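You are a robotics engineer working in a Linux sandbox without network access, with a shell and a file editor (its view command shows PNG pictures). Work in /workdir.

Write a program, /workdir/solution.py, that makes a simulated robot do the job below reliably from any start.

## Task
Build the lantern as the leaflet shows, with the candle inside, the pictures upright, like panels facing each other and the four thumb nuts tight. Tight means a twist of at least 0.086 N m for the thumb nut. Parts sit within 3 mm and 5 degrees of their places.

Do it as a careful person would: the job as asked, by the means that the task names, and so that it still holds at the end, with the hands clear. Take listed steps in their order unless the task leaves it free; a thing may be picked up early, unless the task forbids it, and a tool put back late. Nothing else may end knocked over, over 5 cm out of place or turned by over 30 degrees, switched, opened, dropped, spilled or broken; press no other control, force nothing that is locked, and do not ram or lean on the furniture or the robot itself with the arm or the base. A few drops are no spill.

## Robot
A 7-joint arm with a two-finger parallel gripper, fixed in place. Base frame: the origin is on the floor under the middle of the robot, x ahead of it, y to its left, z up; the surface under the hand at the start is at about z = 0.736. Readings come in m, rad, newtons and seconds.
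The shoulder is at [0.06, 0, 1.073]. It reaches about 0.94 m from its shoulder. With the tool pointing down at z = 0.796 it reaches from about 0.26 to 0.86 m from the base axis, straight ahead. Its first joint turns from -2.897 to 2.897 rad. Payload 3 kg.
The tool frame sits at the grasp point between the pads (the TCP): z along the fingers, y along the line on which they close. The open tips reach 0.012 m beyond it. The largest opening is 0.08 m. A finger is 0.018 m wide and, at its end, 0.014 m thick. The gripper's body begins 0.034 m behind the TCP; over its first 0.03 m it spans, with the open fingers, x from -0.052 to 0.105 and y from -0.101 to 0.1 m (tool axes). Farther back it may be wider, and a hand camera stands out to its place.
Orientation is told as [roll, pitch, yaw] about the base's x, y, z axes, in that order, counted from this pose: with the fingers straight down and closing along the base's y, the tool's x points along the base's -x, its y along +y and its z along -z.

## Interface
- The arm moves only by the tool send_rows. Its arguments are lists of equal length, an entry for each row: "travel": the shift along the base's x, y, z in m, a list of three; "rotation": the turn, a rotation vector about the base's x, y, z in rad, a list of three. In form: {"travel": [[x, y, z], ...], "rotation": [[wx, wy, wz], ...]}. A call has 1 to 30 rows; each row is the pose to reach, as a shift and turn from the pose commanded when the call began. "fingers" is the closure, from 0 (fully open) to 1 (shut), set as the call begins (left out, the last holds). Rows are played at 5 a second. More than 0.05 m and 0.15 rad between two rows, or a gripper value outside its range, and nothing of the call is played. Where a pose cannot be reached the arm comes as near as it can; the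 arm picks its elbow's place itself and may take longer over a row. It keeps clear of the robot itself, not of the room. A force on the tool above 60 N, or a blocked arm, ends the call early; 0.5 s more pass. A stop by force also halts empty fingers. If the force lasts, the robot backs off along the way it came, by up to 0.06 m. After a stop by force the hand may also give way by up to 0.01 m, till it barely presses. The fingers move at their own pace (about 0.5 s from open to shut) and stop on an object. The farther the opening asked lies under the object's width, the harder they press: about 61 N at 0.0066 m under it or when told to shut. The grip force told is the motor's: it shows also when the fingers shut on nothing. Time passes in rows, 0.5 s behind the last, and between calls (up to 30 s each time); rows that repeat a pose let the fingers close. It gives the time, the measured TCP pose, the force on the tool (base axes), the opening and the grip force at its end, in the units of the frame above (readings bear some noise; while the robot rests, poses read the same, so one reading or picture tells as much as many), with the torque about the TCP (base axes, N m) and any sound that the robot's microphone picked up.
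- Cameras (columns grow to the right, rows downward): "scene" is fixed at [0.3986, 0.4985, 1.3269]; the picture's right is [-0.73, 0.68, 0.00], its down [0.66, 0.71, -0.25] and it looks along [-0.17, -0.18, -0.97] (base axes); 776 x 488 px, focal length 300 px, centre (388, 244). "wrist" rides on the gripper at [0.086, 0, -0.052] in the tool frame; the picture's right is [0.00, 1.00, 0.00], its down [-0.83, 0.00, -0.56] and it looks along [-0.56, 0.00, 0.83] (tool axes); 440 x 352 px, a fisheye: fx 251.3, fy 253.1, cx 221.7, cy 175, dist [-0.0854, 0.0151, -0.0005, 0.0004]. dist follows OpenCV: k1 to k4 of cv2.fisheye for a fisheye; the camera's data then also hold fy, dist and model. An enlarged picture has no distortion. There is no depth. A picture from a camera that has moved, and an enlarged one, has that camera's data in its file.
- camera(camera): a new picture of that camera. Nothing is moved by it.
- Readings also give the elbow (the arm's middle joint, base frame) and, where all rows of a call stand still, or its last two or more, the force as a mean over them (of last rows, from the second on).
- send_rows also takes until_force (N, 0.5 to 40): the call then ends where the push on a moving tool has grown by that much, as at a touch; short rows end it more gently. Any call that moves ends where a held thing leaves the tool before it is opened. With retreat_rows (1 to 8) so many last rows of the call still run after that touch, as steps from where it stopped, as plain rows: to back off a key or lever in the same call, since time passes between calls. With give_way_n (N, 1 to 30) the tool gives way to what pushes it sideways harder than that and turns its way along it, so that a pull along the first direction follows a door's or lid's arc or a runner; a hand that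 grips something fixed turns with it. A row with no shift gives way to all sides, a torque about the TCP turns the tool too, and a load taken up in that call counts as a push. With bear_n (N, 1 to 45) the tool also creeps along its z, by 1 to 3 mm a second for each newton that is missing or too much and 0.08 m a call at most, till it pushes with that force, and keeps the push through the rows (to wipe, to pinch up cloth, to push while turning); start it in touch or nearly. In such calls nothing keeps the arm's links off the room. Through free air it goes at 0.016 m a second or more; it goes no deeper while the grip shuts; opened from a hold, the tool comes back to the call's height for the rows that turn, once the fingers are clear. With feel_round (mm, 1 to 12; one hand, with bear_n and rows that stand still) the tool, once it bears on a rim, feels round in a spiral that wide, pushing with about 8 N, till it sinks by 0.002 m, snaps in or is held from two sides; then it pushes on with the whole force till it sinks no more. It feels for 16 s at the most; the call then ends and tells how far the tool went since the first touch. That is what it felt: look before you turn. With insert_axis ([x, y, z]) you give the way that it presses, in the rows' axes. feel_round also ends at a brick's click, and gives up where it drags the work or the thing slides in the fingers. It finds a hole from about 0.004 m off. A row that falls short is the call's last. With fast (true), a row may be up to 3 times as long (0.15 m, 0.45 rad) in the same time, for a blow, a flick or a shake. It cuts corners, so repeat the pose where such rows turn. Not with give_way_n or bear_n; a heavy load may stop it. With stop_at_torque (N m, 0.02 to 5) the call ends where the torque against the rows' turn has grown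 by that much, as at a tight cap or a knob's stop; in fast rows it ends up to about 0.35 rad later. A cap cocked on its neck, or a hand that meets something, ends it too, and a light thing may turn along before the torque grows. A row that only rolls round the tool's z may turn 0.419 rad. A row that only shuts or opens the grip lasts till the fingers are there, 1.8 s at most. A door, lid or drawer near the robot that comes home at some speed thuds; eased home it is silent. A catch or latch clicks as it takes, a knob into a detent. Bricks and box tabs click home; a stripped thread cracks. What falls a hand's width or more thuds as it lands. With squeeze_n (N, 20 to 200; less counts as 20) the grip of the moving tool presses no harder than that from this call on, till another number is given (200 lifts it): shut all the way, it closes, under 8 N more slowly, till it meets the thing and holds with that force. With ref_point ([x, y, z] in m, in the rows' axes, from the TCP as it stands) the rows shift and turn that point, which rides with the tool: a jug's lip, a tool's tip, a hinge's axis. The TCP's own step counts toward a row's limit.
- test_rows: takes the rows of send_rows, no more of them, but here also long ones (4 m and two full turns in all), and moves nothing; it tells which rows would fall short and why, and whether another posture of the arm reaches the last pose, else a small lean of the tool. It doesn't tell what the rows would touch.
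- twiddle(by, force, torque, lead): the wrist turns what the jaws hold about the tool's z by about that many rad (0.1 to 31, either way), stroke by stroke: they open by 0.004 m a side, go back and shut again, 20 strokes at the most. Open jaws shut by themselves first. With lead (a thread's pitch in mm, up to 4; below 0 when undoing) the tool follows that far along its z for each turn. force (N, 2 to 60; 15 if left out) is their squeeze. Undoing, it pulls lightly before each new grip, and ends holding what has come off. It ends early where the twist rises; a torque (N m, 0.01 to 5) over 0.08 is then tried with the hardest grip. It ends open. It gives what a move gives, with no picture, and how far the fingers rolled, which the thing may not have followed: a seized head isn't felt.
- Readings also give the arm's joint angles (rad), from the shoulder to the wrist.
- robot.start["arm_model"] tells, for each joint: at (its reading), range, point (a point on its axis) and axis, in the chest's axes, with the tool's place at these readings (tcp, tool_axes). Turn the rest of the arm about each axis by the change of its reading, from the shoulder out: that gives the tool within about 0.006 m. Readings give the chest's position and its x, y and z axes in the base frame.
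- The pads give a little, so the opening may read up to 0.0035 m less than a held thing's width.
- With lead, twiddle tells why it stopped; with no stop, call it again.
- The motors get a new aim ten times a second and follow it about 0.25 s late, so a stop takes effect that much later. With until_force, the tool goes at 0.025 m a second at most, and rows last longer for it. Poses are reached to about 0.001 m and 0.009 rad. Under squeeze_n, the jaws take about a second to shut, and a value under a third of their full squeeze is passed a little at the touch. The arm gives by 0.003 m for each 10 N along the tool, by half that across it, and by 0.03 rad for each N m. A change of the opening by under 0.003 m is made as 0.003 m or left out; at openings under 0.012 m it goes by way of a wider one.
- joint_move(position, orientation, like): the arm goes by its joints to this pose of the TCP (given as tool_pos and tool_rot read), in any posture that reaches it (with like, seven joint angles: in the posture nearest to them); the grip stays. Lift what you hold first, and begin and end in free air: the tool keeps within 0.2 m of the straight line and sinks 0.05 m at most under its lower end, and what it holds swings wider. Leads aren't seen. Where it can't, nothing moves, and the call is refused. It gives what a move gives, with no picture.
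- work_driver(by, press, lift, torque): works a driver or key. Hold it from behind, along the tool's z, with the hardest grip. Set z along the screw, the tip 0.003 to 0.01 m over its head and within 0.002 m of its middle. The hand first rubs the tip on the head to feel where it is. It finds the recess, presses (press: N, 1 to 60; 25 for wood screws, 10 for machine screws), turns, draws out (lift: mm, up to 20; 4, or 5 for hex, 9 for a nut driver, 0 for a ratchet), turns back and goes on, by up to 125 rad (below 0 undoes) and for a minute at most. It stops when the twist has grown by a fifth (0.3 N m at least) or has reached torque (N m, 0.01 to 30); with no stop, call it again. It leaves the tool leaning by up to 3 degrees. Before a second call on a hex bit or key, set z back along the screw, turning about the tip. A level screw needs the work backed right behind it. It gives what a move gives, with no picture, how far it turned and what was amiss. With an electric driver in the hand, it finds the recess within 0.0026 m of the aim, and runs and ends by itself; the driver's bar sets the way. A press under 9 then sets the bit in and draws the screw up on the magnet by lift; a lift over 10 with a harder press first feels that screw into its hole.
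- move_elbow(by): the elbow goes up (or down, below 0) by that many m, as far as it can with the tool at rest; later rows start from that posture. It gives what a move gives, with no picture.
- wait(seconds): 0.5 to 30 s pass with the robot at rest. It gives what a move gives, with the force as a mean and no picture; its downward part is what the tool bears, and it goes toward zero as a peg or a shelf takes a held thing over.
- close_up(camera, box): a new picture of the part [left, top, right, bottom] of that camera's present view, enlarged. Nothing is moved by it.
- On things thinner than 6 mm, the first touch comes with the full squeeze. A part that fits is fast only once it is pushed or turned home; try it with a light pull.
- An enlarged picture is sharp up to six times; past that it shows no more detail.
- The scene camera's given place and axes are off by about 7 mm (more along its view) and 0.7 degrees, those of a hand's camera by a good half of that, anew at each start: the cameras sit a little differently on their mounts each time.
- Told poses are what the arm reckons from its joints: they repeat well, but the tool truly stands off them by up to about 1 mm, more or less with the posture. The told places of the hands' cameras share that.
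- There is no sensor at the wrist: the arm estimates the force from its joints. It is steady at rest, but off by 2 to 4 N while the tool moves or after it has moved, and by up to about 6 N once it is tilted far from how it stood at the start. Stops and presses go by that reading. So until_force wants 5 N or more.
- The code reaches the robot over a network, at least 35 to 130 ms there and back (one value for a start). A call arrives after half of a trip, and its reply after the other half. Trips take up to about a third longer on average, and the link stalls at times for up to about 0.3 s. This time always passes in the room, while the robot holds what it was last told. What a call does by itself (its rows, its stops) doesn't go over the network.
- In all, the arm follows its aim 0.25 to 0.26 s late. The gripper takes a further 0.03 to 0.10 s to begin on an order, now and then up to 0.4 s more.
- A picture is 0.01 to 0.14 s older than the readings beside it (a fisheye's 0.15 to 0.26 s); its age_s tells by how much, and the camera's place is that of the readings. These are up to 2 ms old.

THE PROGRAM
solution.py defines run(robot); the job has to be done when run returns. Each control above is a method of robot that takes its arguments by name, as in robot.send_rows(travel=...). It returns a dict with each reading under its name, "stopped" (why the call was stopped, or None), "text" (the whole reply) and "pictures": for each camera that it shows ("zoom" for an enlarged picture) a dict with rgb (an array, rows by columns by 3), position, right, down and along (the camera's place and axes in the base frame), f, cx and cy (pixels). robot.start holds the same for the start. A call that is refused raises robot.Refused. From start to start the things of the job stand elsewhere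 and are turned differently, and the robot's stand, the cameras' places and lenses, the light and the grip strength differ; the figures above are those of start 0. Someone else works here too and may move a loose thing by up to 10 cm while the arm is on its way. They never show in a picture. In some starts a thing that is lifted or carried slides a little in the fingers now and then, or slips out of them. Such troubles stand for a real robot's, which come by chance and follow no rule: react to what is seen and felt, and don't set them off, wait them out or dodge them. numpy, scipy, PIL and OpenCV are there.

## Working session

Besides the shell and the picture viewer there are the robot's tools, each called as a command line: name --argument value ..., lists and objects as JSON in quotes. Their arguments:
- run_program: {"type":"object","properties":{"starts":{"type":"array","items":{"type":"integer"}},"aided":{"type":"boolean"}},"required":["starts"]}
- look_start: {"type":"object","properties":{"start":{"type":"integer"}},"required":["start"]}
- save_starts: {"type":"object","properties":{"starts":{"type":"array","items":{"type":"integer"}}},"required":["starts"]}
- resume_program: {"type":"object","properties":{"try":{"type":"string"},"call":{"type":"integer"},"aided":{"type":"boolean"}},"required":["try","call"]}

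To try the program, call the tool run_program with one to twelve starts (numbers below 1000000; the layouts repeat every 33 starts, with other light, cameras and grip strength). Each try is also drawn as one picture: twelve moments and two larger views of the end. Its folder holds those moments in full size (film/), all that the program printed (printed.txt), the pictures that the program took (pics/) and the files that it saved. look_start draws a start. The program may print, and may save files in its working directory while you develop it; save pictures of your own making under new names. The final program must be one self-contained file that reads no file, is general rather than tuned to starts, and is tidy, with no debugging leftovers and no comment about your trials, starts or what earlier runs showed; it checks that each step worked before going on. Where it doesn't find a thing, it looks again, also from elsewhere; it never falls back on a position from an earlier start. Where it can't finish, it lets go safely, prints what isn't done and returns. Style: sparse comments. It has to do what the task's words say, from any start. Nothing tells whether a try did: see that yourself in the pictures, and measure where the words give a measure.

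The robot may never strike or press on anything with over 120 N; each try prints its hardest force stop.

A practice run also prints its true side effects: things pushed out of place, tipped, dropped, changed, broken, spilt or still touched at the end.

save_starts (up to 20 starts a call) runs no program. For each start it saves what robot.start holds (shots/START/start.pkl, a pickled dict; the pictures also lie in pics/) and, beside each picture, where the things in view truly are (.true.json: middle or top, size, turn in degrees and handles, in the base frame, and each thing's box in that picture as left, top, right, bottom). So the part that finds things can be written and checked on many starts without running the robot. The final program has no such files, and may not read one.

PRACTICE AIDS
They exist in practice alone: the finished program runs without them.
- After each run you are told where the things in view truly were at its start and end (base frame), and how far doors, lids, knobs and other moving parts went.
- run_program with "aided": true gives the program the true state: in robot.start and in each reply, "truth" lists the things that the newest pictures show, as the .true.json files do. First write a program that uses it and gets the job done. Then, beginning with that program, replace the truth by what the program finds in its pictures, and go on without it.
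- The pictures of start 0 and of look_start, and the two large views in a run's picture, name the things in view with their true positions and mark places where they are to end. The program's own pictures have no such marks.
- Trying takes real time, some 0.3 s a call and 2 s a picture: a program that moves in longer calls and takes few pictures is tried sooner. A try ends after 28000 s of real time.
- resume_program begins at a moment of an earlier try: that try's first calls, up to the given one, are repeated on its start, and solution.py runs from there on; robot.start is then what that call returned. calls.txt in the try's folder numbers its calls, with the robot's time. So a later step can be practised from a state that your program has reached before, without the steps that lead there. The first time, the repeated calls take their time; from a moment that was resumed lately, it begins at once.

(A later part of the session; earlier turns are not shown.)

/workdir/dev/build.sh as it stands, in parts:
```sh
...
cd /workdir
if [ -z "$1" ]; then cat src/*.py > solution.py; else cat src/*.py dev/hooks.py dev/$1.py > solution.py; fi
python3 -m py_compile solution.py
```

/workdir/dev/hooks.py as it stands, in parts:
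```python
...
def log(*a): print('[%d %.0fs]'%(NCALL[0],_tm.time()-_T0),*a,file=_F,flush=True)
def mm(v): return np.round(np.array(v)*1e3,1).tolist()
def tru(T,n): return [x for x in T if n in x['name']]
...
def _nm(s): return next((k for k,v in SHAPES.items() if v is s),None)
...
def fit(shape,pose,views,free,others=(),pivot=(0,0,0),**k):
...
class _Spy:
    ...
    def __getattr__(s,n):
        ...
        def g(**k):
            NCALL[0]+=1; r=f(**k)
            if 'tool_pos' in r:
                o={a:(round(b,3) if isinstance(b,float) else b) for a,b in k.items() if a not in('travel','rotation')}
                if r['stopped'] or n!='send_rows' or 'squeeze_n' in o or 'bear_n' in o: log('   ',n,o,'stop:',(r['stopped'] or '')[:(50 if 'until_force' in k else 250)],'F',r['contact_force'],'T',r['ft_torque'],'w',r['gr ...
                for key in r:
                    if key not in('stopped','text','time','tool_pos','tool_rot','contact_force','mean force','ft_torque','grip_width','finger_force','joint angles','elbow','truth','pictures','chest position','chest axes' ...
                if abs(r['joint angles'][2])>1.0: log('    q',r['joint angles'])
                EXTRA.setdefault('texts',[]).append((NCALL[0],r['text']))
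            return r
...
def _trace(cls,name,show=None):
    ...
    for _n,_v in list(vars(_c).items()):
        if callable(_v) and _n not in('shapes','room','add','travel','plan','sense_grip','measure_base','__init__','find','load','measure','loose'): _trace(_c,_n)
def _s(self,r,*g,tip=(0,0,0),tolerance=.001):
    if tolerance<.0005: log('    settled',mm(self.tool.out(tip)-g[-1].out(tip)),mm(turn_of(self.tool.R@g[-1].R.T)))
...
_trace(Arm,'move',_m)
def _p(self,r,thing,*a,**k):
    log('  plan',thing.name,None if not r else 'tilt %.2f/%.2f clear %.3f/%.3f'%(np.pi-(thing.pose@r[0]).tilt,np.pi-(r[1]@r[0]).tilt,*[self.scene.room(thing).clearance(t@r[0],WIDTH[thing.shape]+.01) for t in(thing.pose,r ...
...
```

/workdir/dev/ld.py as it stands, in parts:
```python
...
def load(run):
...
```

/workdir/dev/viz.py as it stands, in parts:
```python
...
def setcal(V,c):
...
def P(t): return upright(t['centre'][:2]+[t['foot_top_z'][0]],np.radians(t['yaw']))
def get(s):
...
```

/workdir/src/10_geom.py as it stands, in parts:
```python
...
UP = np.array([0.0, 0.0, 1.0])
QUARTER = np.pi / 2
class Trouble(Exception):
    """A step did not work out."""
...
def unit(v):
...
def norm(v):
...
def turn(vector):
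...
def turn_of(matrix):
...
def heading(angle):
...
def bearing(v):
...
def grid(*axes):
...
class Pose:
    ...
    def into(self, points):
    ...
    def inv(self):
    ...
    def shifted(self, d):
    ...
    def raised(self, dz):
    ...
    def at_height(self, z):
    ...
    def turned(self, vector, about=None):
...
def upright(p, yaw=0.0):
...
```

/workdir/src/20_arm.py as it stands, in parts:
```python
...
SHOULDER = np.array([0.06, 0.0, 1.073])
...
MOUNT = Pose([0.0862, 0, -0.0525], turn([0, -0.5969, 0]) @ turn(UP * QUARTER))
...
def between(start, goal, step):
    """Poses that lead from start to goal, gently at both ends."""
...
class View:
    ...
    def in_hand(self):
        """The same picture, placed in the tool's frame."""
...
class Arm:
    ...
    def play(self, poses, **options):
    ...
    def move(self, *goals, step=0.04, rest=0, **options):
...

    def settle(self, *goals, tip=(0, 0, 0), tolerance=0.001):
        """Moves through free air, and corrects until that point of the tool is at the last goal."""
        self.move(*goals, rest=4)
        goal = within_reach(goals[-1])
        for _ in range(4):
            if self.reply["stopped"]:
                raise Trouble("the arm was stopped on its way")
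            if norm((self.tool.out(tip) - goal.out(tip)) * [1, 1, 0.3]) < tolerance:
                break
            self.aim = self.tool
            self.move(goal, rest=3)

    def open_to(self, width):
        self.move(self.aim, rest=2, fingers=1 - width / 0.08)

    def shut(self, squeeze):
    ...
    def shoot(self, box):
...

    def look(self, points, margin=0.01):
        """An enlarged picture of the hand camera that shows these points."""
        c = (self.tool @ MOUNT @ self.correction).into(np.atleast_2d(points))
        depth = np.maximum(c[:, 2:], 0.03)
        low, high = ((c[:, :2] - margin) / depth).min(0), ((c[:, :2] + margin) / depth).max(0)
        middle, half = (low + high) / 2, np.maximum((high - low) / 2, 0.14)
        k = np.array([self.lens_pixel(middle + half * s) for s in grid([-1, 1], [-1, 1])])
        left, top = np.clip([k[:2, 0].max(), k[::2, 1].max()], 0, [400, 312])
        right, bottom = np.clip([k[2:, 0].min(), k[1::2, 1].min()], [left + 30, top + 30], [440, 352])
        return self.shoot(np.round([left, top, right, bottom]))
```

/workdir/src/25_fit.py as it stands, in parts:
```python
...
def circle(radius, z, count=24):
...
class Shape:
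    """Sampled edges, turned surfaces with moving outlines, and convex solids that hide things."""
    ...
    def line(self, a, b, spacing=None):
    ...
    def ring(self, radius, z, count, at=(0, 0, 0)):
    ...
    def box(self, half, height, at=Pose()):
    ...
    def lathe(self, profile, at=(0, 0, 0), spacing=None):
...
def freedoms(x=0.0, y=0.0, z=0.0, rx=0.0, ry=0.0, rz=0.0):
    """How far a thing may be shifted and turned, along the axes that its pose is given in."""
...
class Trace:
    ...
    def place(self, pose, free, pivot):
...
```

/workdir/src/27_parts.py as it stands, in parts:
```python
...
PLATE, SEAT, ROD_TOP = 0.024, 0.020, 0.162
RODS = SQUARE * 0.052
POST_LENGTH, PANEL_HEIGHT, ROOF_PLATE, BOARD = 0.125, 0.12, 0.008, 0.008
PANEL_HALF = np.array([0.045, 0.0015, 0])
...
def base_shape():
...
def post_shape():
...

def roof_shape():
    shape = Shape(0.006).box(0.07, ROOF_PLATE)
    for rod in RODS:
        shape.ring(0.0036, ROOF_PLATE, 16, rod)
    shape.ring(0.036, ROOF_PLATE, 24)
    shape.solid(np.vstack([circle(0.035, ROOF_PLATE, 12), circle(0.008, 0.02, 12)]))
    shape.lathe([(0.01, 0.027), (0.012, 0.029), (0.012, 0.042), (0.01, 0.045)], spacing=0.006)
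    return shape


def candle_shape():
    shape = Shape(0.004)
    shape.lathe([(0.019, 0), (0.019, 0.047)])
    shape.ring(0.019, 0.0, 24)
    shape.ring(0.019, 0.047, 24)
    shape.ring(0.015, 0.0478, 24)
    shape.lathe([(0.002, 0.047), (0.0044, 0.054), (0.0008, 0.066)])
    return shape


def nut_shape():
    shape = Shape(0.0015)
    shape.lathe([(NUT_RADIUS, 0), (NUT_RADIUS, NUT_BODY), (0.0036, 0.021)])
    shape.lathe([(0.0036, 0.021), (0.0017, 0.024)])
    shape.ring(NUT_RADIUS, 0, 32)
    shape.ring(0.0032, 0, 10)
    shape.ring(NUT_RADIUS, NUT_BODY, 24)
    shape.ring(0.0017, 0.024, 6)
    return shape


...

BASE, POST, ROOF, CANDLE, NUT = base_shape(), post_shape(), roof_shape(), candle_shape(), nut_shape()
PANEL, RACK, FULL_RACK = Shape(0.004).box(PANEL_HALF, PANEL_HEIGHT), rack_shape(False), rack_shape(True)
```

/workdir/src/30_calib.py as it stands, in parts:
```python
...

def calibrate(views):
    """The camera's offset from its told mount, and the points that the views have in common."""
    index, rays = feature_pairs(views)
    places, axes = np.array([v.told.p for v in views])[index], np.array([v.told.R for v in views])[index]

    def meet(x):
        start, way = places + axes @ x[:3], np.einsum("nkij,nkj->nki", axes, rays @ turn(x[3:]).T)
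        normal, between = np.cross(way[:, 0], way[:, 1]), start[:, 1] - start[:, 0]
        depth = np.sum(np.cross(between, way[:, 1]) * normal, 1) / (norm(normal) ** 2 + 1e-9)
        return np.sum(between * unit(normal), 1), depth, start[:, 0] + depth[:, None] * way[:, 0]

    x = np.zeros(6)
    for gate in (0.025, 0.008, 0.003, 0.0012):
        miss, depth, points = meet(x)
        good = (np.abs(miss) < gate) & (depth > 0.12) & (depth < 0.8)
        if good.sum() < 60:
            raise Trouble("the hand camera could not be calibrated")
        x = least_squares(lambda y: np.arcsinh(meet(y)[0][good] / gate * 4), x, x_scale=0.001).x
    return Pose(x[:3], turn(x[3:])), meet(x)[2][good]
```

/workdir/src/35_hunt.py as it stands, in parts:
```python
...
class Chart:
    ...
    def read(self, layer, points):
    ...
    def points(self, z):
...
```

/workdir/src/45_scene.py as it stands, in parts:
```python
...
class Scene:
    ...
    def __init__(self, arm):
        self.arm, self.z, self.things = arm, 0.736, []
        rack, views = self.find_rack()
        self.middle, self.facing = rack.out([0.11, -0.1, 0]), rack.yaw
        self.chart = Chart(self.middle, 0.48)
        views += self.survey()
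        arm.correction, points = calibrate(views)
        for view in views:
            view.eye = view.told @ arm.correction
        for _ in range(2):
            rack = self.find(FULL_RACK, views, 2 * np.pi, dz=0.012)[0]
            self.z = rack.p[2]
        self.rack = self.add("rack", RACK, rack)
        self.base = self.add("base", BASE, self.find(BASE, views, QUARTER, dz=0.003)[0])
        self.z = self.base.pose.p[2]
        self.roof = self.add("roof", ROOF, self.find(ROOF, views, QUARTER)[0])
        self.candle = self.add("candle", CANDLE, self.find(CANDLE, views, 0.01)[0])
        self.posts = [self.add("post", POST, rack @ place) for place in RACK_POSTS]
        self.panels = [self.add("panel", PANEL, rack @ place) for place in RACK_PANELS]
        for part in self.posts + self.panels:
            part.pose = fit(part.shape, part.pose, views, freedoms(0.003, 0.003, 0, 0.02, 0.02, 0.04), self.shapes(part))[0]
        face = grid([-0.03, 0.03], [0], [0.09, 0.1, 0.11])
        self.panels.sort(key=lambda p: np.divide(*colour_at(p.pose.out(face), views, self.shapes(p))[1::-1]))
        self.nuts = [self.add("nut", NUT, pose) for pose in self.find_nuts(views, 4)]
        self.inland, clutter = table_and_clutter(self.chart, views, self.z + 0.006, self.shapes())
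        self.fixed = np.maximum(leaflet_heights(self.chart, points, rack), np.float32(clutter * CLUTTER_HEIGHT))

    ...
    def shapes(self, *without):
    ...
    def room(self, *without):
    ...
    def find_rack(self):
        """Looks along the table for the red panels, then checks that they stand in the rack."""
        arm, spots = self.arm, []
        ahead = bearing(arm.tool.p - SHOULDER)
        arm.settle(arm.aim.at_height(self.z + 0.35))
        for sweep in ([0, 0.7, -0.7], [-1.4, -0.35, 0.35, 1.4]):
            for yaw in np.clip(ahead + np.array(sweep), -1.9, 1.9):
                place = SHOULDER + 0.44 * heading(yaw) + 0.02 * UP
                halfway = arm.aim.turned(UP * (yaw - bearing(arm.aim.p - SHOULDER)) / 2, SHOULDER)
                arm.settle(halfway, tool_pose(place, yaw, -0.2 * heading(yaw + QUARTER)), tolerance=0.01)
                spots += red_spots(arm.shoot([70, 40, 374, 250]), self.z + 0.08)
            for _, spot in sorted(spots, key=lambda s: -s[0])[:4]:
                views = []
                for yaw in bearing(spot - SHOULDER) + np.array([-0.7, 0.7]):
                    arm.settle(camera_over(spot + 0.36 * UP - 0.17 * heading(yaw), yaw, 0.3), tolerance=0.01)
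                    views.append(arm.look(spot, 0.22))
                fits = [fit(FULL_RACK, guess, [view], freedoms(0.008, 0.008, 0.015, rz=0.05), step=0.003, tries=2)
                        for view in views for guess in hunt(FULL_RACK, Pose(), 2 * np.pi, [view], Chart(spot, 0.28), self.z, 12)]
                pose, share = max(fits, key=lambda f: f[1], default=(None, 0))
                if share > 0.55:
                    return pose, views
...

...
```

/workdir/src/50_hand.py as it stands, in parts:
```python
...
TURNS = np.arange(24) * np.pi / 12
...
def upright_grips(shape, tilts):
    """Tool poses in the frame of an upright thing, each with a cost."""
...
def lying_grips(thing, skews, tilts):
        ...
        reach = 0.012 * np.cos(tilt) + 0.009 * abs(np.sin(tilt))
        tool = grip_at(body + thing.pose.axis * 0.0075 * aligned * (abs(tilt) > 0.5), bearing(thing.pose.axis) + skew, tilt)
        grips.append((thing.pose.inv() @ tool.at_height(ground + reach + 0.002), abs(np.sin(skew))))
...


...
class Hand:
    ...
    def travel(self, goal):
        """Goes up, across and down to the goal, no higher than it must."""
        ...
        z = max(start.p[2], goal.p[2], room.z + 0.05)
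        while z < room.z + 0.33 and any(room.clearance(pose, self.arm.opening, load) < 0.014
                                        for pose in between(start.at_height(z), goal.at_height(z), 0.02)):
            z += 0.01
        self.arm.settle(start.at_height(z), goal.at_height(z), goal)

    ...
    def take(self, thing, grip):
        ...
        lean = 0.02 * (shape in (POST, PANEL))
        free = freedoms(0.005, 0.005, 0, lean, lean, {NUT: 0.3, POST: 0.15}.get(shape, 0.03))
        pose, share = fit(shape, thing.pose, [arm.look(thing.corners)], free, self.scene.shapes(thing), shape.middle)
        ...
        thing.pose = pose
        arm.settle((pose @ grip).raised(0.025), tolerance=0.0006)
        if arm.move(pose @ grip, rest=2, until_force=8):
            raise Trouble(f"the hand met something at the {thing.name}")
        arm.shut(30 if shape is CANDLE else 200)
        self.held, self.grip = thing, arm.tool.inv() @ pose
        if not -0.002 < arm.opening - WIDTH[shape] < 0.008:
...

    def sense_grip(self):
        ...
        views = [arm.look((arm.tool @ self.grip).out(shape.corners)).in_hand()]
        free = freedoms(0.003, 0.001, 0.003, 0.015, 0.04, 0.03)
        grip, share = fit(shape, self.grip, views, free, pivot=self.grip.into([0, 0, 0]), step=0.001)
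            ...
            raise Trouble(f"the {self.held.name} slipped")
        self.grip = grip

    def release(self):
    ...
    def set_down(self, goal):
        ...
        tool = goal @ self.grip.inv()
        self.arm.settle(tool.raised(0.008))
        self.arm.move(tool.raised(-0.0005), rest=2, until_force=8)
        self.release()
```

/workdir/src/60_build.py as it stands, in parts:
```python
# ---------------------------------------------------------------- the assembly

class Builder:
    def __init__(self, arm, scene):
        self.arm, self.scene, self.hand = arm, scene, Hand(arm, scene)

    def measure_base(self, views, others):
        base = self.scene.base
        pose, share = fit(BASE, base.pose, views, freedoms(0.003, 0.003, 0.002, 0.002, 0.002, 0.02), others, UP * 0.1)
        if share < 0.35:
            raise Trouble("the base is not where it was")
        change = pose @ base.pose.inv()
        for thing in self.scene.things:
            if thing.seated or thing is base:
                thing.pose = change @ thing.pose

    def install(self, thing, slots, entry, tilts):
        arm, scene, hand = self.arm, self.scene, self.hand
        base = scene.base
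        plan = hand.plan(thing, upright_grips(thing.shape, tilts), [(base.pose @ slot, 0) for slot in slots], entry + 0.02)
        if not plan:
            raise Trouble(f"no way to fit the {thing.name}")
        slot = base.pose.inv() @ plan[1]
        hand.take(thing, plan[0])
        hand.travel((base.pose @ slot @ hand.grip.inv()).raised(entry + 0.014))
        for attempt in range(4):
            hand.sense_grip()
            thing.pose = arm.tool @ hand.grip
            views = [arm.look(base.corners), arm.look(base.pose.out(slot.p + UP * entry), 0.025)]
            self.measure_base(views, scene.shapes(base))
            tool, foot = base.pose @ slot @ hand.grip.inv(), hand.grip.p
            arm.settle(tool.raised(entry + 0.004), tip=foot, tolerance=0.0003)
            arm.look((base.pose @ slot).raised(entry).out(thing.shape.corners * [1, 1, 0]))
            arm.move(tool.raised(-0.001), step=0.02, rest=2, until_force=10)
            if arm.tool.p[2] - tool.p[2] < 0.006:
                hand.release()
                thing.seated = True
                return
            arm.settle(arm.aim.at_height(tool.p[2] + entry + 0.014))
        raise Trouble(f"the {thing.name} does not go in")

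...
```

```bash
cd /workdir && cat dev/t4.py; python3 - <<'E'
import re
p='src/27_parts.py'; s=open(p).read()
a=s.index('def candle_shape'); b=s.index('def nut_shape')
s=s[:a]+'''def candle_shape():
    shape = Shape(0.004)
    shape.lathe([(0.019, 0), (0.019, 0.047)])
    shape.ring(0.019, 0.0, 32)
    shape.ring(0.0187, 0.048, 24)
    shape.ring(0.016, 0.0485, 16)
    shape.lathe([(0.0021, 0.047), (0.0042, 0.053), (0.001, 0.066)])
    return shape


def pads_shape():
    shape = Shape(0.0005)
    for side in (1, -1):
        for a, b in ([(0.0083, -0.005), (0.0083, 0.0095)], [(0.001, 0.0099), (0.0125, 0.01)], [(0.007, -0.0056), (0.0125, -0.0056)]):
            shape.line(*[[0.00875, side * y, z] for y, z in (a, b)])
    return shape


'''+s[b:]
s=s.replace("BASE, POST, ROOF, CANDLE, NUT = base_shape(), post_shape(), roof_shape(), candle_shape(), nut_shape()","BASE, POST, ROOF, CANDLE, NUT, PADS = base_shape(), post_shape(), roof_shape(), candle_shape(), nut_shape(), pads_shape()")
open(p,'w').write(s)
p='src/30_calib.py'; s=open(p).read()
s=s.replace('''def calibrate(views):
    """The camera's offset from its told mount, and the points that the views have in common."""
''','''def calibrate(views, pads_view):
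    """The camera's offset from its told mount, and the points that the views have in common."""
    pads = PADS.points.mean(0)
    seen, share = fit(PADS, Pose(), [pads_view.in_hand()], freedoms(0.009, 0.009, 0.009), step=0.0007, tries=8)
    pads_ray = unit(MOUNT.into(seen.out(pads))) * (share > 0.6) / 5e-5
''')
s=s.replace('''        x = least_squares(lambda y: np.arcsinh(meet(y)[0][good] / gate * 4), x, x_scale=0.001).x''','''        x = least_squares(lambda y: np.r_[np.arcsinh(meet(y)[0][good] / gate * 4),
                                          np.cross(turn(y[3:]) @ pads_ray, MOUNT.into(pads) - y[:3])], x, x_scale=0.001).x''')
open(p,'w').write(s)
E
cat > dev/t10.py <<'E'
from viz import *
for s in S:
    L,V,T,K,pts=get(s); old=V[0].told.inv()@V[0].eye
    setcal(V,Pose()); V[-1].opening=.08
    t=time.time(); sh=fit(PADS, Pose(), [V[-1].in_hand()], freedoms(0.009, 0.009, 0.009), step=0.0007, tries=8)
    out=[]
    for vs in (V[:-1],V[3:-1]):
        setcal(V,Pose())
        c,_=calibrate(vs,V[-1]); setcal(V,c)
        B=P(tru(T,'base')[0]); f=fit(BASE,B,V[5:-1],freedoms(.004,.004,.004,rz=.03),step=.002,tries=1)
        out.append((mm(f[0].p-B.p),round(f[1],2)))
    print(s,round(sh[1],2),mm(sh[0].p),out,round(time.time()-t))
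E
python3 dev/t10.py
```

```text
from viz import *
S=[0,1,3,5,9,13,16,20,21,25,26,30]
def P(t): return upright(t['centre'][:2]+[t['foot_top_z'][0]],np.radians(t['yaw']))
ims=[]
for s in S:
    L,V=load(f'010_start{s}'); T=L['truth']
    t1=time.time()
    c,pts=calibrate(V[:-1]); t2=time.time()
    pickle.dump((c.p,c.R,pts),open(f'/workdir/runs/010_start{s}/cal.pkl','wb'))
    setcal(V,c); SV=[v for v in V if v.tag=='survey']
    pv=V[-1].in_hand(); pv.opening=.08
    pads, share = fit(PADS, Pose(), [pv], freedoms(0, 0.003, 0.003, rx=0.02), step=0.0006)
    ims.append(draw(pv,[(PADS,Pose())],2.5))
    out=[]
    for n,sh in (('base',BASE),('roof',ROOF)):
        p0=P(tru(T,n)[0]); p,q=fit(sh,p0,SV,freedoms(.003,.003,.005,rz=.03)); out+=[(p.p-p0.p)*1e3,round(q,2)]
    print(s,'%.1f'%(t2-t1),(c.p*1e3).round(1),(turn_of(c.R)*1e3).round(1),len(pts),round(share,2),(pads.p*1e3).round(2),*[np.round(o,1) for o in out])
mont(ims,4,'/workdir/v/a.png',.6)
0 0.84 [0.3, -0.2, -8.0] [([0.3, 0.1, -0.3], np.float64(0.84)), ([0.3, -0.0, -0.3], np.float64(0.84))] 4
1 0.83 [2.2, -1.8, -1.2] [([0.5, 0.4, -0.1], np.float64(0.84)), ([0.4, 0.4, -0.1], np.float64(0.84))] 4
3 0.81 [-0.9, 1.0, -2.1] [([-0.1, -0.1, -0.5], np.float64(0.87)), ([-0.1, -0.1, -0.5], np.float64(0.87))] 3
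5 0.86 [-3.9, -0.3, -2.7] [([-0.3, 1.7, 0.1], np.float64(0.82)), ([-0.4, 1.7, 0.0], np.float64(0.82))] 4
9 0.87 [-1.5, -1.4, 1.2] [([1.4, -0.3, 0.2], np.float64(0.86)), ([1.3, -0.2, 0.2], np.float64(0.86))] 4
13 0.89 [3.1, -1.4, -3.0] [([-0.1, 0.2, -0.0], np.float64(0.85)), ([-0.1, 0.1, -0.0], np.float64(0.85))] 4
16 0.82 [4.1, 0.7, -4.5] [([0.2, -1.3, -0.8], np.float64(0.82)), ([0.4, -1.2, -0.8], np.float64(0.82))] 3
20 0.83 [-5.8, 0.4, 4.0] [([-0.3, -1.1, 0.6], np.float64(0.86)), ([-0.3, -1.1, 0.7], np.float64(0.86))] 4
21 0.89 [-3.2, 2.9, 0.7] [([-0.2, -0.3, 0.2], np.float64(0.85)), ([-0.2, -0.2, 0.1], np.float64(0.85))] 4
25 0.84 [1.2, 0.8, -3.3] [([0.8, -0.3, 0.4], np.float64(0.86)), ([0.9, -0.3, 0.3], np.float64(0.86))] 3
26 0.81 [4.5, 1.2, -9.4] [([0.5, 0.5, 0.8], np.float64(0.84)), ([0.4, 0.6, 0.8], np.float64(0.83))] 4
30 0.77 [-1.0, -0.1, -2.9] [([0.9, 0.2, -0.2], np.float64(0.85)), ([0.8, 0.1, -0.3], np.float64(0.85))] 4
```

```bash
cd /workdir && python3 - <<'E'
p='src/30_calib.py'; s=open(p).read()
s=s.replace("freedoms(0.009, 0.009, 0.009), step=0.0007, tries=8)","freedoms(0.011, 0.011, 0.012), step=0.0007, tries=8)")
open(p,'w').write(s)

p='src/27_parts.py'; s=open(p).read()
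s=s.replace('''def roof_shape():''','''def panel_shape():
    shape = Shape(0.005).box(PANEL_HALF, PANEL_HEIGHT)
    for corner in grid([-PANEL_HALF[0], PANEL_HALF[0]], [0.001], [0, PANEL_HEIGHT]):
        shape.line(corner, corner * [1, -1, 1], 0.0002)
    return shape


def roof_shape():''')
s=s.replace("Shape(0.004).box(PANEL_HALF, PANEL_HEIGHT), rack","panel_shape(), rack")
open(p,'w').write(s)

p='src/20_arm.py'; s=open(p).read()
a=s.index('    def settle('); b=s.index('    def open_to')
s=s[:a]+'''    def glide(self, *goals, step=0.04):
        """Moves through free air and comes to rest."""
        stopped = self.move(*goals, step=step, rest=4)
        if not stopped and (norm(self.tool.p - self.aim.p) > 0.0015 or norm(turn_of(self.tool.R @ self.aim.R.T)) > 0.015):
            self.aim = self.locate()
            stopped = self.move(goals[-1], rest=4)
        if stopped:
            raise Trouble("the arm was stopped on its way")

    def align(self, goal, points, tolerance):
        """Tries aims near the goal and keeps the one that puts these points of the tool best."""
        aim, tried = goal, []
        for _ in range(6):
            if self.move(aim, step=0.02, rest=4):
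                raise Trouble("the arm was stopped on its way")
            tool = self.locate()
            miss, twist = tool.out(points) - goal.out(points), turn_of(goal.R @ tool.R.T)
            tried.append((norm(miss * [1, 1, 0.2]).max(), aim))
            if tried[-1][0] < tolerance:
                return
            twist *= 0.6 * (np.abs(twist) > 0.004)
            miss = tool.turned(twist).out(points) - goal.out(points)
            aim = aim.turned(twist).shifted(-0.6 * miss.mean(0))
        self.move(min(tried, key=lambda t: t[0])[1], rest=4)
        self.locate()

    def lower(self, z, force=9):
        """Goes straight down to that height and tells whether it touched something before."""
        start, lag = self.aim, self.aim.p[2] - self.tool.p[2]
        touched = self.move(start.at_height(z + lag), step=0.02, rest=2, until_force=force)
        if touched:
            self.aim = start.at_height(self.tool.p[2])
        return bool(touched)

    def feel(self, radius):
        self.play([self.aim] * 2, bear_n=8, feel_round=radius)
        self.aim = self.locate()

'''+s[b:]
s=s.replace('''    def look(self, points''','''    def locate(self):
        """A picture tells the tool's pose more finely than the readings do."""
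        return self.shoot([180, 120, 260, 200]).tool

    def look(self, points''')
open(p,'w').write(s)

p='src/45_scene.py'; s=open(p).read()
s=s.replace("arm.settle(","arm.glide(").replace(", tolerance=0.01)",")")
s=s.replace('''        arm.correction, points = calibrate(views)
''','''        arm.shut(30)
        pads_view = arm.look(arm.tool.out(PADS.points.mean(0)), 0.022)
        pads_view.opening = 0.08
        arm.correction, points = calibrate(views, pads_view)
''')
open(p,'w').write(s)

p='src/50_hand.py'; s=open(p).read()
s=s.replace("self.arm.settle(start","self.arm.glide(start")
s=s.replace('''{NUT: 0.3, POST: 0.15}.get(shape, 0.03))''','''{NUT: 0.3 * (thing.pose.tilt > 1), POST: 0.15, CANDLE: 0}.get(shape, 0.03))''')
s=s.replace('''        arm.settle((pose @ grip).raised(0.025), tolerance=0.0006)
        if arm.move(pose @ grip, rest=2, until_force=8):''','''        arm.align((pose @ grip).raised(0.025), np.zeros((1, 3)), 0.0008)
        if arm.lower((pose @ grip).p[2]):''')
s=s.replace("self.held, self.grip = thing, arm.tool.inv() @ pose","self.held, self.grip = thing, arm.locate().inv() @ pose")
s=s.replace("freedoms(0.003, 0.001, 0.003, 0.015, 0.04, 0.03)","freedoms(0.003, 0.001, 0.003, 0.015, 0.04, 0.03 * (shape not in (NUT, CANDLE)))")
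s=s.replace('''        self.arm.settle(tool.raised(0.008))
        self.arm.move(tool.raised(-0.0005), rest=2, until_force=8)''','''        self.arm.glide(tool.raised(0.008))
        self.arm.lower(tool.p[2] - 0.0005)''')
s=s.replace("0.0075 * aligned","0.005 * aligned")
open(p,'w').write(s)

open('src/60_build.py','w').write('''# ---------------------------------------------------------------- the assembly

POST_TOP = SEAT + POST_LENGTH
ROOF_TOP = POST_TOP + ROOF_PLATE
TILTS = np.arange(-3, 4) * 0.1
ENTRY = {CANDLE: PLATE - SEAT, POST: ROD_TOP - SEAT, PANEL: POST_TOP - PLATE, ROOF: ROD_TOP - POST_TOP, NUT: ROD_TOP - ROOF_TOP}
LEADS = {PANEL: PANEL_HALF * [[1, 0, 0], [-1, 0, 0]], ROOF: RODS}


class Builder:
    def __init__(self, arm, scene):
        self.arm, self.scene, self.hand = arm, scene, Hand(arm, scene)

    def measure_base(self, *spots):
        base = self.scene.base
        views = [self.arm.look(base.corners)] + [self.arm.look(base.pose.out(spot), 0.025) for spot in spots]
        pose, share = fit(BASE, base.pose, views, freedoms(0.003, 0.003, 0.002, 0.002, 0.002, 0.02), self.scene.shapes(base), UP * 0.1)
        if share < 0.35:
            raise Trouble("the base is not where it was")
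        change = pose @ base.pose.inv()
        for thing in self.scene.things:
            if thing.seated or thing is base:
                thing.pose = change @ thing.pose

    def measure_grooves(self, place):
        """The pose of a panel whose edges lie in the grooves of the two posts next to that place."""
        mouths = []
        for end in place.out(LEADS[PANEL]):
            post = min(self.scene.posts, key=lambda p: norm(p.pose.p - end))
            view = self.arm.look(post.pose.out(UP * POST_LENGTH), 0.024)
            pose, share = fit(POST, post.pose, [view], freedoms(0.002, 0.002, rz=0.08), self.scene.shapes(post), step=0.0008)
            if share < 0.35:
                raise Trouble("a post is not in its place")
            post.pose = pose
            mouths.append(min(pose.out(circle(0.0085, POST_LENGTH, 4)), key=lambda mouth: norm(mouth - place.p)))
        return upright(np.mean(mouths, 0), bearing(mouths[0] - mouths[1])).at_height(place.p[2])

    def target(self, slot):
        """Where the held part must go, from new pictures of the part and its place."""
        arm, hand, base = self.arm, self.hand, self.scene.base
        shape = hand.held.shape
        hover = (base.pose @ slot @ hand.grip.inv()).raised(ENTRY[shape] + 0.014)
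        spots = [slot.p + UP * ENTRY[shape]]
        if shape is ROOF:
            hover = hover.shifted(-0.04 * hover.R[:, 0])
            spots = sorted(RODS + UP * ROD_TOP, key=lambda rod: norm(base.pose.out(rod) - hover.out(MOUNT.p)))[:2]
        hand.travel(hover)
        hand.sense_grip()
        self.measure_base(*spots)
        if shape is PANEL:
            return self.measure_grooves(base.pose @ slot)
        return upright(base.pose.out(slot.p + UP * ENTRY[shape]), (base.pose @ slot).yaw).raised(-ENTRY[shape])

    def slide_in(self, z):
        arm = self.arm
        for _ in range(5):
            arm.lower(z - 0.001)
            height = arm.tool.p[2]
            if height - z < 0.002:
                return True
            arm.feel(3)
            if height - arm.tool.p[2] < 0.0015:
                break
        return False

    def install(self, thing, slots):
        arm, hand, base, shape = self.arm, self.hand, self.scene.base, thing.shape
        grips = upright_grips(shape, TILTS if shape in (POST, PANEL) else [0])
        plan = hand.plan(thing, grips, [(base.pose @ slot, 0) for slot in slots], ENTRY[shape] + 0.02)
        if not plan:
            raise Trouble(f"no way to fit the {thing.name}")
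        slot = base.pose.inv() @ plan[1]
        hand.take(thing, plan[0])
        for _ in range(4):
            tool = self.target(slot) @ hand.grip.inv()
            arm.align(tool.raised(ENTRY[shape] + 0.005), hand.grip.out(LEADS.get(shape, [[0, 0, 0]])), 0.0004)
            if self.slide_in(tool.p[2]):
                hand.release()
                thing.seated = True
                return
            arm.glide(arm.aim.at_height(tool.p[2] + ENTRY[shape] + 0.014), step=0.015)
        raise Trouble(f"the {thing.name} does not go in")

    def build(self):
        scene = self.scene
        rods = sorted(RODS, key=lambda rod: -norm(scene.base.pose.out(rod) - SHOULDER))
        steps = [(scene.candle, [upright(UP * SEAT, yaw) for yaw in TURNS])]
        steps += [(post, [upright(rod + UP * SEAT, yaw) for yaw in TURNS[::6]]) for post, rod in zip(scene.posts, rods)]
        steps += [(panel, [upright(0.052 * heading(side) + UP * PLATE, side + yaw) for yaw in (QUARTER, -QUARTER)])
                  for panel, side in zip(scene.panels, TURNS[[0, 12, 6, 18]])]
        steps += [(scene.roof, [upright(UP * POST_TOP, yaw) for yaw in TURNS[::6]])]
        for thing, slots in steps:
            if not thing.seated:
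                self.install(thing, slots)


def run(robot):
    arm = Arm(robot)
    Builder(arm, Scene(arm)).build()


''')
p='src/50_hand.py'; s=open(p).read()
s=s.replace("        self.grip = grip\n","        self.grip, self.held.pose = grip, arm.tool @ grip\n")
s=s.replace('''        while z < room.z + 0.33 and any(''','''        ceiling = room.z + 0.33 * (norm((goal.p - start.p)[:2]) > 0.006 or norm(turn_of(goal.R @ start.R.T)) > 0.05)
        while z < ceiling and any(''').replace('''                                        for pose in between(start.at''','''                                  for pose in between(start.at''')
open(p,'w').write(s)

p='dev/hooks.py'; s=open(p).read()
a=s.index('def _s(self'); b=s.index('def _p(self')
s=s[:a]+'''def _s(self,r,goal,points,tolerance):
    if tolerance<.0007: log('    ALIGNED tool-axes',mm((self.tool.out(points)-goal.out(points))@goal.R),mm(turn_of(self.tool.R@goal.R.T)@goal.R)); self._g=(goal,points)
_trace(Arm,'align',_s)
def _m(self,r,z,*g,**k): log('    LOWER',r,'%.1f'%((self.tool.p[2]-z)*1e3),self.force.tolist())
_trace(Arm,'lower',_m)
def _f(self,r,*g,**k):
    if hasattr(self,'_g'): goal,points=self._g; log('    FELT',mm((self.tool.out(points)-goal.out(points))@goal.R))
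_trace(Arm,'feel',_f)
def _dump(sc):
    d=dict(vars(sc)); d.pop('arm')
    class P(_pk.Pickler):
        def persistent_id(s,o): return _nm(o) if isinstance(o,Shape) else o.__name__ if any(o is c for c in (Thing,Pose,Chart)) else None
    with open('ck%d.pkl'%NCALL[0],'wb') as f: P(f).dump((d,sc.arm.correction,sc.arm.aim,{k:v for k,v in sc.arm.lens.items() if k!='rgb'}))
def restore(robot,run,call):
    class U(_pk.Unpickler):
        def persistent_load(s,n): return globals()[n]
    d,cal,aim,lens=U(open('/workdir/runs/%s/ck%d.pkl'%(run,call),'rb')).load()
    a=Arm(robot); a.correction,a.aim,a.lens=cal,aim,lens; sc=Scene.__new__(Scene); vars(sc).update(d); sc.arm=a; NCALL[0]=call
    return Builder(a,sc)
def _ck(cls,name):
    f=getattr(cls,name)
    def g(self,*a,**k):
        _dump(self.scene); r=f(self,*a,**k); _dump(self.scene); return r
    setattr(cls,name,g)
_ck(Builder,'install')
'''+s[b:]
s=s.replace("if r['stopped'] or n!='send_rows'","if (r['stopped'] and 'as much as was asked' not in r['stopped']) or n!='send_rows'")
s=s.replace("'load','measure','loose')","'load','measure','loose','measure_grooves','target','slide_in','release')")
open(p,'w').write(s)
E
dev/build.sh e0; python3 - <<'E'
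import json,numpy as np
for i in range(33):
    t=json.load(open(f'/workdir/shots/{i}/pics/000_scene.true.json'))['things']
    b=[x for x in t if 'base' in x['name']][0]
    print(i,round(np.hypot(b['centre'][0]-.06,b['centre'][1]),2),end=' | ')
E
```

```text
0 0.65 | 1 0.67 | 2 0.67 | 3 0.68 | 4 0.74 | 5 0.66 | 6 0.83 | 7 0.66 | 8 0.68 | 9 0.81 | 10 0.72 | 11 0.78 | 12 0.75 | 13 0.83 | 14 0.8 | 15 0.77 | 16 0.86 | 17 0.73 | 18 0.63 | 19 0.6 | 20 0.81 | 21 0.67 | 22 0.54 | 23 0.57 | 24 0.73 | 25 0.53 | 26 0.8 | 27 0.61 | 28 0.58 | 29 0.76 | 30 0.87 | 31 0.8 | 32 0.76 | 
```

run_program --starts '[18,0]' --aided true

```text
start 18: the program ran to its end; ended at 95 s after 47 calls; force stops 0; side effects: none; picture: runs/018_start18/film.png
truly, at the start (base frame, m): lantern base middle [0.449, 0.49, 0.817], turned -24.0 degrees; battery candle middle [0.461, 0.306, 0.769], turned -153.0 degrees; lantern roof middle [0.203, 0.493, 0.759], turned -37.0 degrees; grooved post middle [0.222, 0.636, 0.807], turned -40.0 degrees; red lantern panel middle [0.3, 0.569, 0.804], turned -40.0 degrees; grooved post middle [0.251, 0.67, 0.807], turned -40.0 degrees; cream lantern panel middle [0.329, 0.603, 0.804], turned -40.0 degrees; grooved post middle [0.279, 0.705, 0.807], turned -40.0 degrees; red lantern panel middle [0.357, 0.638, 0.804], turned -40.0 degrees; grooved post middle [0.308, 0.74, 0.807], turned -40.0 degrees; cream lantern panel middle [0.386, 0.673, 0.804], turned -40.0 degrees; thumb nut middle [0.296, 0.353, 0.745], turned 9.0 degrees; thumb nut middle [0.563, 0.435, 0.745], turned 27.0 degrees; thumb nut middle [0.417, 0.367, 0.745], turned -126.0 degrees; thumb nut middle [0.368, 0.294, 0.745], turned 25.0 degrees; clay teapot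 middle [0.045, 0.565, 0.759], turned -35.0 degrees
truly, at the end (base frame, m): lantern base middle [0.449, 0.49, 0.817], turned -24.0 degrees; battery candle middle [0.395, 0.401, 0.761], turned -160.0 degrees; lantern roof middle [0.203, 0.493, 0.759], turned -37.0 degrees; grooved post middle [0.222, 0.636, 0.807], turned -40.0 degrees; red lantern panel middle [0.3, 0.569, 0.804], turned -40.0 degrees; grooved post middle [0.251, 0.67, 0.807], turned -40.0 degrees; cream lantern panel middle [0.329, 0.603, 0.804], turned -40.0 degrees; grooved post middle [0.279, 0.705, 0.807], turned -40.0 degrees; red lantern panel middle [0.357, 0.638, 0.804], turned -40.0 degrees; grooved post middle [0.308, 0.74, 0.807], turned -40.0 degrees; cream lantern panel middle [0.386, 0.673, 0.804], turned -40.0 degrees; thumb nut middle [0.296, 0.353, 0.745], turned 9.0 degrees; thumb nut middle [0.563, 0.435, 0.745], turned 27.0 degrees; thumb nut middle [0.417, 0.367, 0.745], turned -126.0 degrees; thumb nut middle [0.368, 0.294, 0.745], turned 25.0 degrees; tea towel middle [0.707, 0.271, 0.756], its own corners [[0.758, 0.345, 0.739], [0.808, 0.263, 0.738], [0.785, 0.288, 0.771], [0.613, 0.253, 0.738]], 25% lying open
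EXC Trouble('the arm was stopped on its way')

start 0: the program ran to its end; ended at 451 s after 291 calls; force stops 0; side effects: none; picture: runs/018_start0/film.png
truly, at the start (base frame, m): lantern base middle [0.467, 0.509, 0.817], turned -11.0 degrees; battery candle middle [0.613, 0.524, 0.769], turned 157.0 degrees; lantern roof middle [0.266, 0.473, 0.758], turned -8.0 degrees; grooved post middle [0.207, 0.604, 0.806], turned -8.0 degrees; red lantern panel middle [0.309, 0.589, 0.804], turned -8.0 degrees; grooved post middle [0.213, 0.649, 0.806], turned -8.0 degrees; cream lantern panel middle [0.315, 0.633, 0.804], turned -8.0 degrees; grooved post middle [0.219, 0.693, 0.806], turned -8.0 degrees; red lantern panel middle [0.321, 0.678, 0.804], turned -8.0 degrees; grooved post middle [0.225, 0.738, 0.806], turned -8.0 degrees; cream lantern panel middle [0.327, 0.722, 0.804], turned -8.0 degrees; thumb nut middle [0.444, 0.35, 0.745], turned 43.0 degrees; thumb nut middle [0.443, 0.689, 0.745], turned -63.0 degrees; thumb nut middle [0.535, 0.291, 0.745], turned -29.0 degrees; thumb nut middle [0.46, 0.629, 0.745], turned -61.0 degrees; small pitcher middle [0.126, 0.507, 0.763], turned -7.0 degrees
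truly, at the end (base frame, m): lantern base middle [0.467, 0.509, 0.817], turned -11.0 degrees; lantern roof middle [0.467, 0.509, 0.903], turned -11.0 degrees; grooved post middle [0.426, 0.57, 0.818], turned 77.0 degrees; grooved post middle [0.407, 0.468, 0.818], turned 81.0 degrees; thumb nut middle [0.444, 0.35, 0.745], turned 43.0 degrees; thumb nut middle [0.443, 0.689, 0.745], turned -63.0 degrees; thumb nut middle [0.535, 0.291, 0.745], turned -29.0 degrees; thumb nut middle [0.46, 0.629, 0.745], turned -61.0 degrees; parts rack middle [0.283, 0.662, 0.752], turned -8.0 degrees; leaflet middle [0.391, 0.865, 0.868], turned -4.0 degrees; tea towel middle [0.807, 0.485, 0.755], its own corners [[0.816, 0.574, 0.738], [0.9, 0.527, 0.737], [0.867, 0.537, 0.77], [0.733, 0.424, 0.737]], 25% lying open; clay teapot middle [0.086, 0.426, 0.759], turned -7.0 degrees
```

```bash
cd /workdir && cut -c1-330 runs/018_start18/log.txt | head -18; cut -c1-300 runs/018_start0/log.txt | grep -v "KEY\|errors"
```

```text
[0 0s] find_rack
[11 17s] survey
[37 49s]     send_rows {'fingers': 1, 'squeeze_n': 30} stop:  F [-1.1, 0.1, -0.3] T [0.05, -0.55, 0.2] w 0.0 
[38 50s]   fit#0 calibrate PADS 0.81 [0.5, -1.4, -3.1] [0.0, 0.0, 0.0]
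[38 62s] find_nuts
[38 69s] scene z 0.7357 nuts 4 cal [1.0, -1.5, 2.0] [2.8, 0.7, -7.0]
[38 69s] errors [0.0, 2.0, 2.5, 0.9, 2.0, 2.4, 1.7, 2.2, 1.7, 2.2, 1.6, 1.9, 2.2, 2.2, 2.1, 2.0]
[38 69s] build
[38 69s] install candle
[38 69s]   plan candle tilt 0.00/0.00 clear 0.022/0.014
[38 69s] take candle
[41 83s]   fit#1 take CANDLE 0.60 [1.3, -0.4, 0.0] [0.0, 0.0, 0.0]
[44 85s]     LOWER False 0.2 [-1.76, -0.15, -1.22]
[45 87s]     send_rows {'fingers': 1, 'squeeze_n': 30} stop:  F [-2.0, 0.4, -1.6] T [-0.02, -0.38, -0.02] w 0.0378 
[47 90s]     send_rows {} stop: stopped in row 10: the held thing left the tool; the commanded pose is now the measured one F [-0.6, 1.4, -0.9] T [0.17, -0.34, -0.14] w 0.0 
[47 90s]     KEY heard thud
[47 90s] TROUBLE install the arm was stopped on its way
[47 90s] Traceback (most recent call last):
[0 0s] find_rack
[11 19s] survey
[37 51s]     send_rows {'fingers': 1, 'squeeze_n': 30} stop:  F [1.8, -1.4, 0.5] T [0.32, 0.07, -0.06] w 0.0 
[38 52s]   fit#0 calibrate PADS 0.90 [0.6, -0.2, -8.2] [0.0, 0.0, 0.0]
[38 65s] find_nuts
[38 70s] scene z 0.7355 nuts 4 cal [-0.2, -4.0, 6.8] [2.4, 3.8, -5.8]
[38 70s] build
[38 70s] install candle
[38 70s]   plan candle tilt 0.00/0.00 clear 0.022/0.014
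[38 70s] take candle
[41 84s]   fit#1 take CANDLE 0.67 [0.6, 0.4, 0.0] [0.0, 0.0, 0.0]
[46 88s]     LOWER False -0.3 [-0.29, -1.05, 2.08]
[47 90s]     send_rows {'fingers': 1, 'squeeze_n': 30} stop:  F [-0.7, -1.0, 2.3] T [-0.18, -0.27, -0.2] w 0.038 
[51 102s]   fit#2 sense_grip CANDLE 0.76 [1.6, 0.7, -1.5] [-0.2, -14.9, 0.0]
[53 103s]   fit#3 measure_base BASE 0.89 [0.2, 0.0, -0.2] [0.4, 3.1, -0.5]
[67 117s]     ALIGNED tool-axes [[-0.5, -0.3, -0.0]] [2.4, -3.6, 4.0]
[68 118s]     LOWER True 2.9 [0.81, -2.26, 9.19]
[70 120s] install post
[70 120s]   plan post tilt 0.00/0.00 clear 0.014/0.008
[70 120s] take post
[73 125s]   fit#4 take POST 0.98 [0.1, 0.1, -0.1] [4.1, 1.2, -5.1]
[76 128s]     LOWER False -0.6 [2.57, -1.1, 1.49]
[77 131s]     send_rows {'fingers': 1, 'squeeze_n': 200} stop:  F [2.6, -1.0, 1.7] T [0.12, 0.17, 0.04] w 0.0201 
[80 142s]   fit#5 sense_grip POST 0.90 [0.0, 0.5, -0.1] [3.4, 5.0, 2.1]
[82 143s]   fit#6 measure_base BASE 0.88 [0.1, 0.0, 0.1] [-1.5, -2.5, 0.9]
[88 150s]     ALIGNED tool-axes [[0.1, 0.4, -0.2]] [-7.4, -1.1, 3.0]
[89 160s]     LOWER False 1.3 [1.18, -2.76, 3.86]
[91 162s] install post
[91 163s]   plan post tilt 0.00/0.00 clear 0.014/0.008
[91 163s] take post
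[94 167s]   fit#7 take POST 0.96 [0.1, -0.2, -0.0] [5.0, 0.8, -2.9]
[97 170s]     LOWER False 0.3 [1.23, -0.5, 1.78]
[98 172s]     send_rows {'fingers': 1, 'squeeze_n': 200} stop:  F [1.9, -1.1, 0.4] T [0.22, 0.13, -0.15] w 0.0201 
[101 182s]   fit#8 sense_grip POST 0.92 [-0.3, 0.1, 0.0] [2.9, 5.5, 7.2]
[103 183s]   fit#9 measure_base BASE 0.89 [-0.2, -0.1, 0.0] [0.3, 0.5, -0.4]
[109 191s]     ALIGNED tool-axes [[0.3, -0.1, 0.2]] [3.5, -1.4, -3.5]
[110 201s]     LOWER False 1.1 [2.65, -0.85, 4.1]
[112 204s] install post
[112 204s]   plan post tilt 0.00/0.00 clear 0.014/0.008
[112 204s] take post
[115 208s]   fit#10 take POST 0.96 [-0.0, 0.2, 0.0] [4.9, 1.8, 8.4]
[118 211s]     LOWER False -0.1 [0.74, -2.31, 1.24]
[119 213s]     send_rows {'fingers': 1, 'squeeze_n': 200} stop:  F [0.7, -2.3, 1.5] T [0.42, -0.17, -0.02] w 0.0201 
[122 224s]   fit#11 sense_grip POST 0.86 [0.5, -0.1, -0.0] [3.8, 3.7, 4.1]
[124 225s]   fit#12 measure_base BASE 0.81 [0.2, 0.0, -0.1] [-0.4, -0.6, 2.1]
[128 231s]     ALIGNED tool-axes [[-0.1, -0.1, 0.3]] [-2.4, -5.5, -2.5]
[129 242s]     LOWER False 1.3 [-0.57, -1.68, 5.09]
[131 245s] install post
[131 245s]   plan post tilt 0.01/0.00 clear 0.014/0.008
[131 245s] take post
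[135 251s]   fit#13 take POST 0.95 [-0.1, 0.4, -0.0] [5.7, -2.0, 3.4]
[138 254s]     LOWER False -0.6 [0.43, -0.09, 0.67]
[139 257s]     send_rows {'fingers': 1, 'squeeze_n': 200} stop:  F [0.0, -1.5, 1.7] T [0.05, 0.05, -0.1] w 0.0201 
[142 268s]   fit#14 sense_grip POST 0.95 [0.1, 0.5, -0.3] [1.4, 2.7, 4.7]
[144 269s]   fit#15 measure_base BASE 0.80 [-0.3, -0.0, -0.2] [0.8, -1.0, 0.6]
[158 288s]     ALIGNED tool-axes [[0.0, -0.7, 0.6]] [4.1, 0.7, -3.2]
[159 299s]     LOWER False 1.6 [0.71, -1.54, 4.22]
[161 302s] install panel
[161 302s]   plan panel tilt 0.03/0.00 clear 0.008/0.022
[161 302s] take panel
[164 306s]   fit#16 take PANEL 0.97 [0.4, -0.3, -0.1] [-3.2, -1.8, -2.4]
[169 310s]     LOWER False 0.2 [0.78, -0.22, 1.67]
[170 314s]     send_rows {'fingers': 1, 'squeeze_n': 200} stop:  F [0.3, 0.8, 1.3] T [-0.17, 0.22, -0.02] w 0.003 
[174 330s]   fit#17 sense_grip PANEL 0.96 [-0.1, 0.2, -0.3] [-1.0, 0.4, -1.1]
[176 331s]   fit#18 measure_base BASE 0.77 [-0.1, -0.3, -0.1] [3.1, 0.7, -0.9]
[177 332s]   fit#19 measure_grooves POST 0.94 [0.2, 0.6, 0.0] [0.0, -0.0, -4.7]
[178 332s]   fit#20 measure_grooves POST 0.91 [0.3, -0.4, 0.0] [0.0, -0.0, 1.8]
[190 349s]     ALIGNED tool-axes [[0.3, 0.1, -0.3], [0.3, -0.1, -0.3]] [-2.0, -0.2, -2.3]
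[191 358s]     LOWER False 1.6 [0.72, -0.84, 5.5]
[193 361s] install panel
[193 361s]   plan panel tilt 0.03/0.00 clear 0.004/0.022
[193 361s] take panel
[197 368s]   fit#21 take PANEL 0.94 [0.0, -0.7, 0.1] [-0.5, 1.6, -3.4]
[202 372s]     LOWER False -0.5 [-0.21, -2.36, 2.0]
[203 375s]     send_rows {'fingers': 1, 'squeeze_n': 200} stop:  F [0.0, -1.7, 1.7] T [0.12, -0.01, 0.07] w 0.003 
[206 382s]   fit#22 sense_grip PANEL 0.92 [-0.2, 0.4, 0.2] [0.8, -7.5, 2.4]
[208 384s]   fit#23 measure_base BASE 0.68 [0.2, 0.3, 0.2] [-3.7, 2.1, 1.1]
[209 384s]   fit#24 measure_grooves POST 0.96 [-0.8, -0.1, 0.0] [0.0, 0.0, -0.8]
[210 385s]   fit#25 measure_grooves POST 0.97 [-0.2, -0.2, 0.0] [-0.0, -0.0, -2.1]
[214 390s]     ALIGNED tool-axes [[0.2, -0.2, -0.3], [0.2, -0.0, -0.1]] [-4.8, -2.2, 1.7]
[215 401s]     LOWER False 1.1 [0.42, -0.77, 2.25]
[217 404s] install panel
[217 404s]   plan panel tilt 0.03/0.00 clear 0.034/0.022
[217 404s] take panel
[220 408s]   fit#26 take PANEL 0.86 [0.0, -0.5, -0.0] [7.7, 2.1, -1.4]
[223 410s]     LOWER False 0.1 [1.68, -0.72, 1.07]
[224 413s]     send_rows {'fingers': 1, 'squeeze_n': 200} stop:  F [0.0, 0.3, 2.0] T [-0.1, 0.02, -0.1] w 0.003 
[227 423s]   fit#27 sense_grip PANEL 0.97 [0.4, -0.1, -0.4] [-3.2, -6.5, 0.3]
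[229 424s]   fit#28 measure_base BASE 0.71 [0.0, 0.0, -0.1] [-0.5, -1.7, -0.1]
[230 425s]   fit#29 measure_grooves POST 0.94 [-0.1, -0.5, 0.0] [-0.0, -0.0, -9.2]
[231 425s]   fit#30 measure_grooves POST 0.91 [0.2, 0.2, 0.0] [-0.0, 0.0, -0.2]
[237 433s]     ALIGNED tool-axes [[0.3, 0.1, 0.3], [0.3, -0.2, 0.6]] [2.2, -2.7, -2.5]
[238 444s]     LOWER False 1.6 [1.49, -2.04, 3.84]
[240 447s] install panel
[240 447s]   plan panel tilt 0.03/0.00 clear 0.022/0.022
[240 447s] take panel
[243 451s]   fit#31 take PANEL 0.93 [0.4, -0.5, -0.0] [7.0, -2.2, -7.5]
[246 454s]     LOWER False -0.5 [0.82, -0.89, 0.68]
[247 456s]     send_rows {'fingers': 1, 'squeeze_n': 200} stop:  F [2.0, -1.0, 0.2] T [0.11, 0.23, 0.0] w 0.003 
[250 466s]   fit#32 sense_grip PANEL 0.97 [1.0, 0.1, -0.7] [-1.5, -9.6, -0.2]
[252 467s]   fit#33 measure_base BASE 0.72 [0.2, 0.5, 0.4] [2.5, -1.3, 1.6]
[253 467s]   fit#34 measure_grooves POST 0.96 [-0.2, -1.4, -0.0] [-0.0, -0.0, -5.5]
[254 468s]   fit#35 measure_grooves POST 0.92 [0.1, -0.4, 0.0] [-0.0, 0.0, 1.5]
[258 473s]     ALIGNED tool-axes [[-0.1, 0.3, 0.2], [-0.1, 0.4, 0.3]] [0.9, -0.9, 0.4]
[259 483s]     LOWER False 2.0 [0.31, 0.03, 2.49]
[261 486s] install roof
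[261 486s]   plan roof tilt 0.00/0.00 clear 0.034/0.022
[261 486s] take roof
[264 491s]   fit#36 take ROOF 0.89 [0.4, 0.2, 0.0] [0.0, 0.0, -0.6]
[267 493s]     LOWER False -0.2 [0.8, -0.17, 0.64]
[268 494s]     send_rows {'fingers': 1, 'squeeze_n': 200} stop:  F [1.0, -2.4, 2.0] T [0.25, -0.01, -0.24] w 0.0228 
[271 500s]   fit#37 sense_grip ROOF 0.90 [0.1, 0.4, 0.1] [1.1, 2.1, -0.1]
[274 502s]   fit#38 measure_base BASE 0.79 [-0.1, -0.3, 0.1] [3.0, 1.0, -2.4]
[288 514s]     ALIGNED tool-axes [[0.4, -0.1, 0.4], [0.2, -0.1, 0.0], [0.2, 0.1, 0.1], [0.4, 0.1, 0.4]] [3.3, 0.3, -1.9]
[289 517s]     LOWER False 1.1 [0.21, -1.11, 3.75]
```

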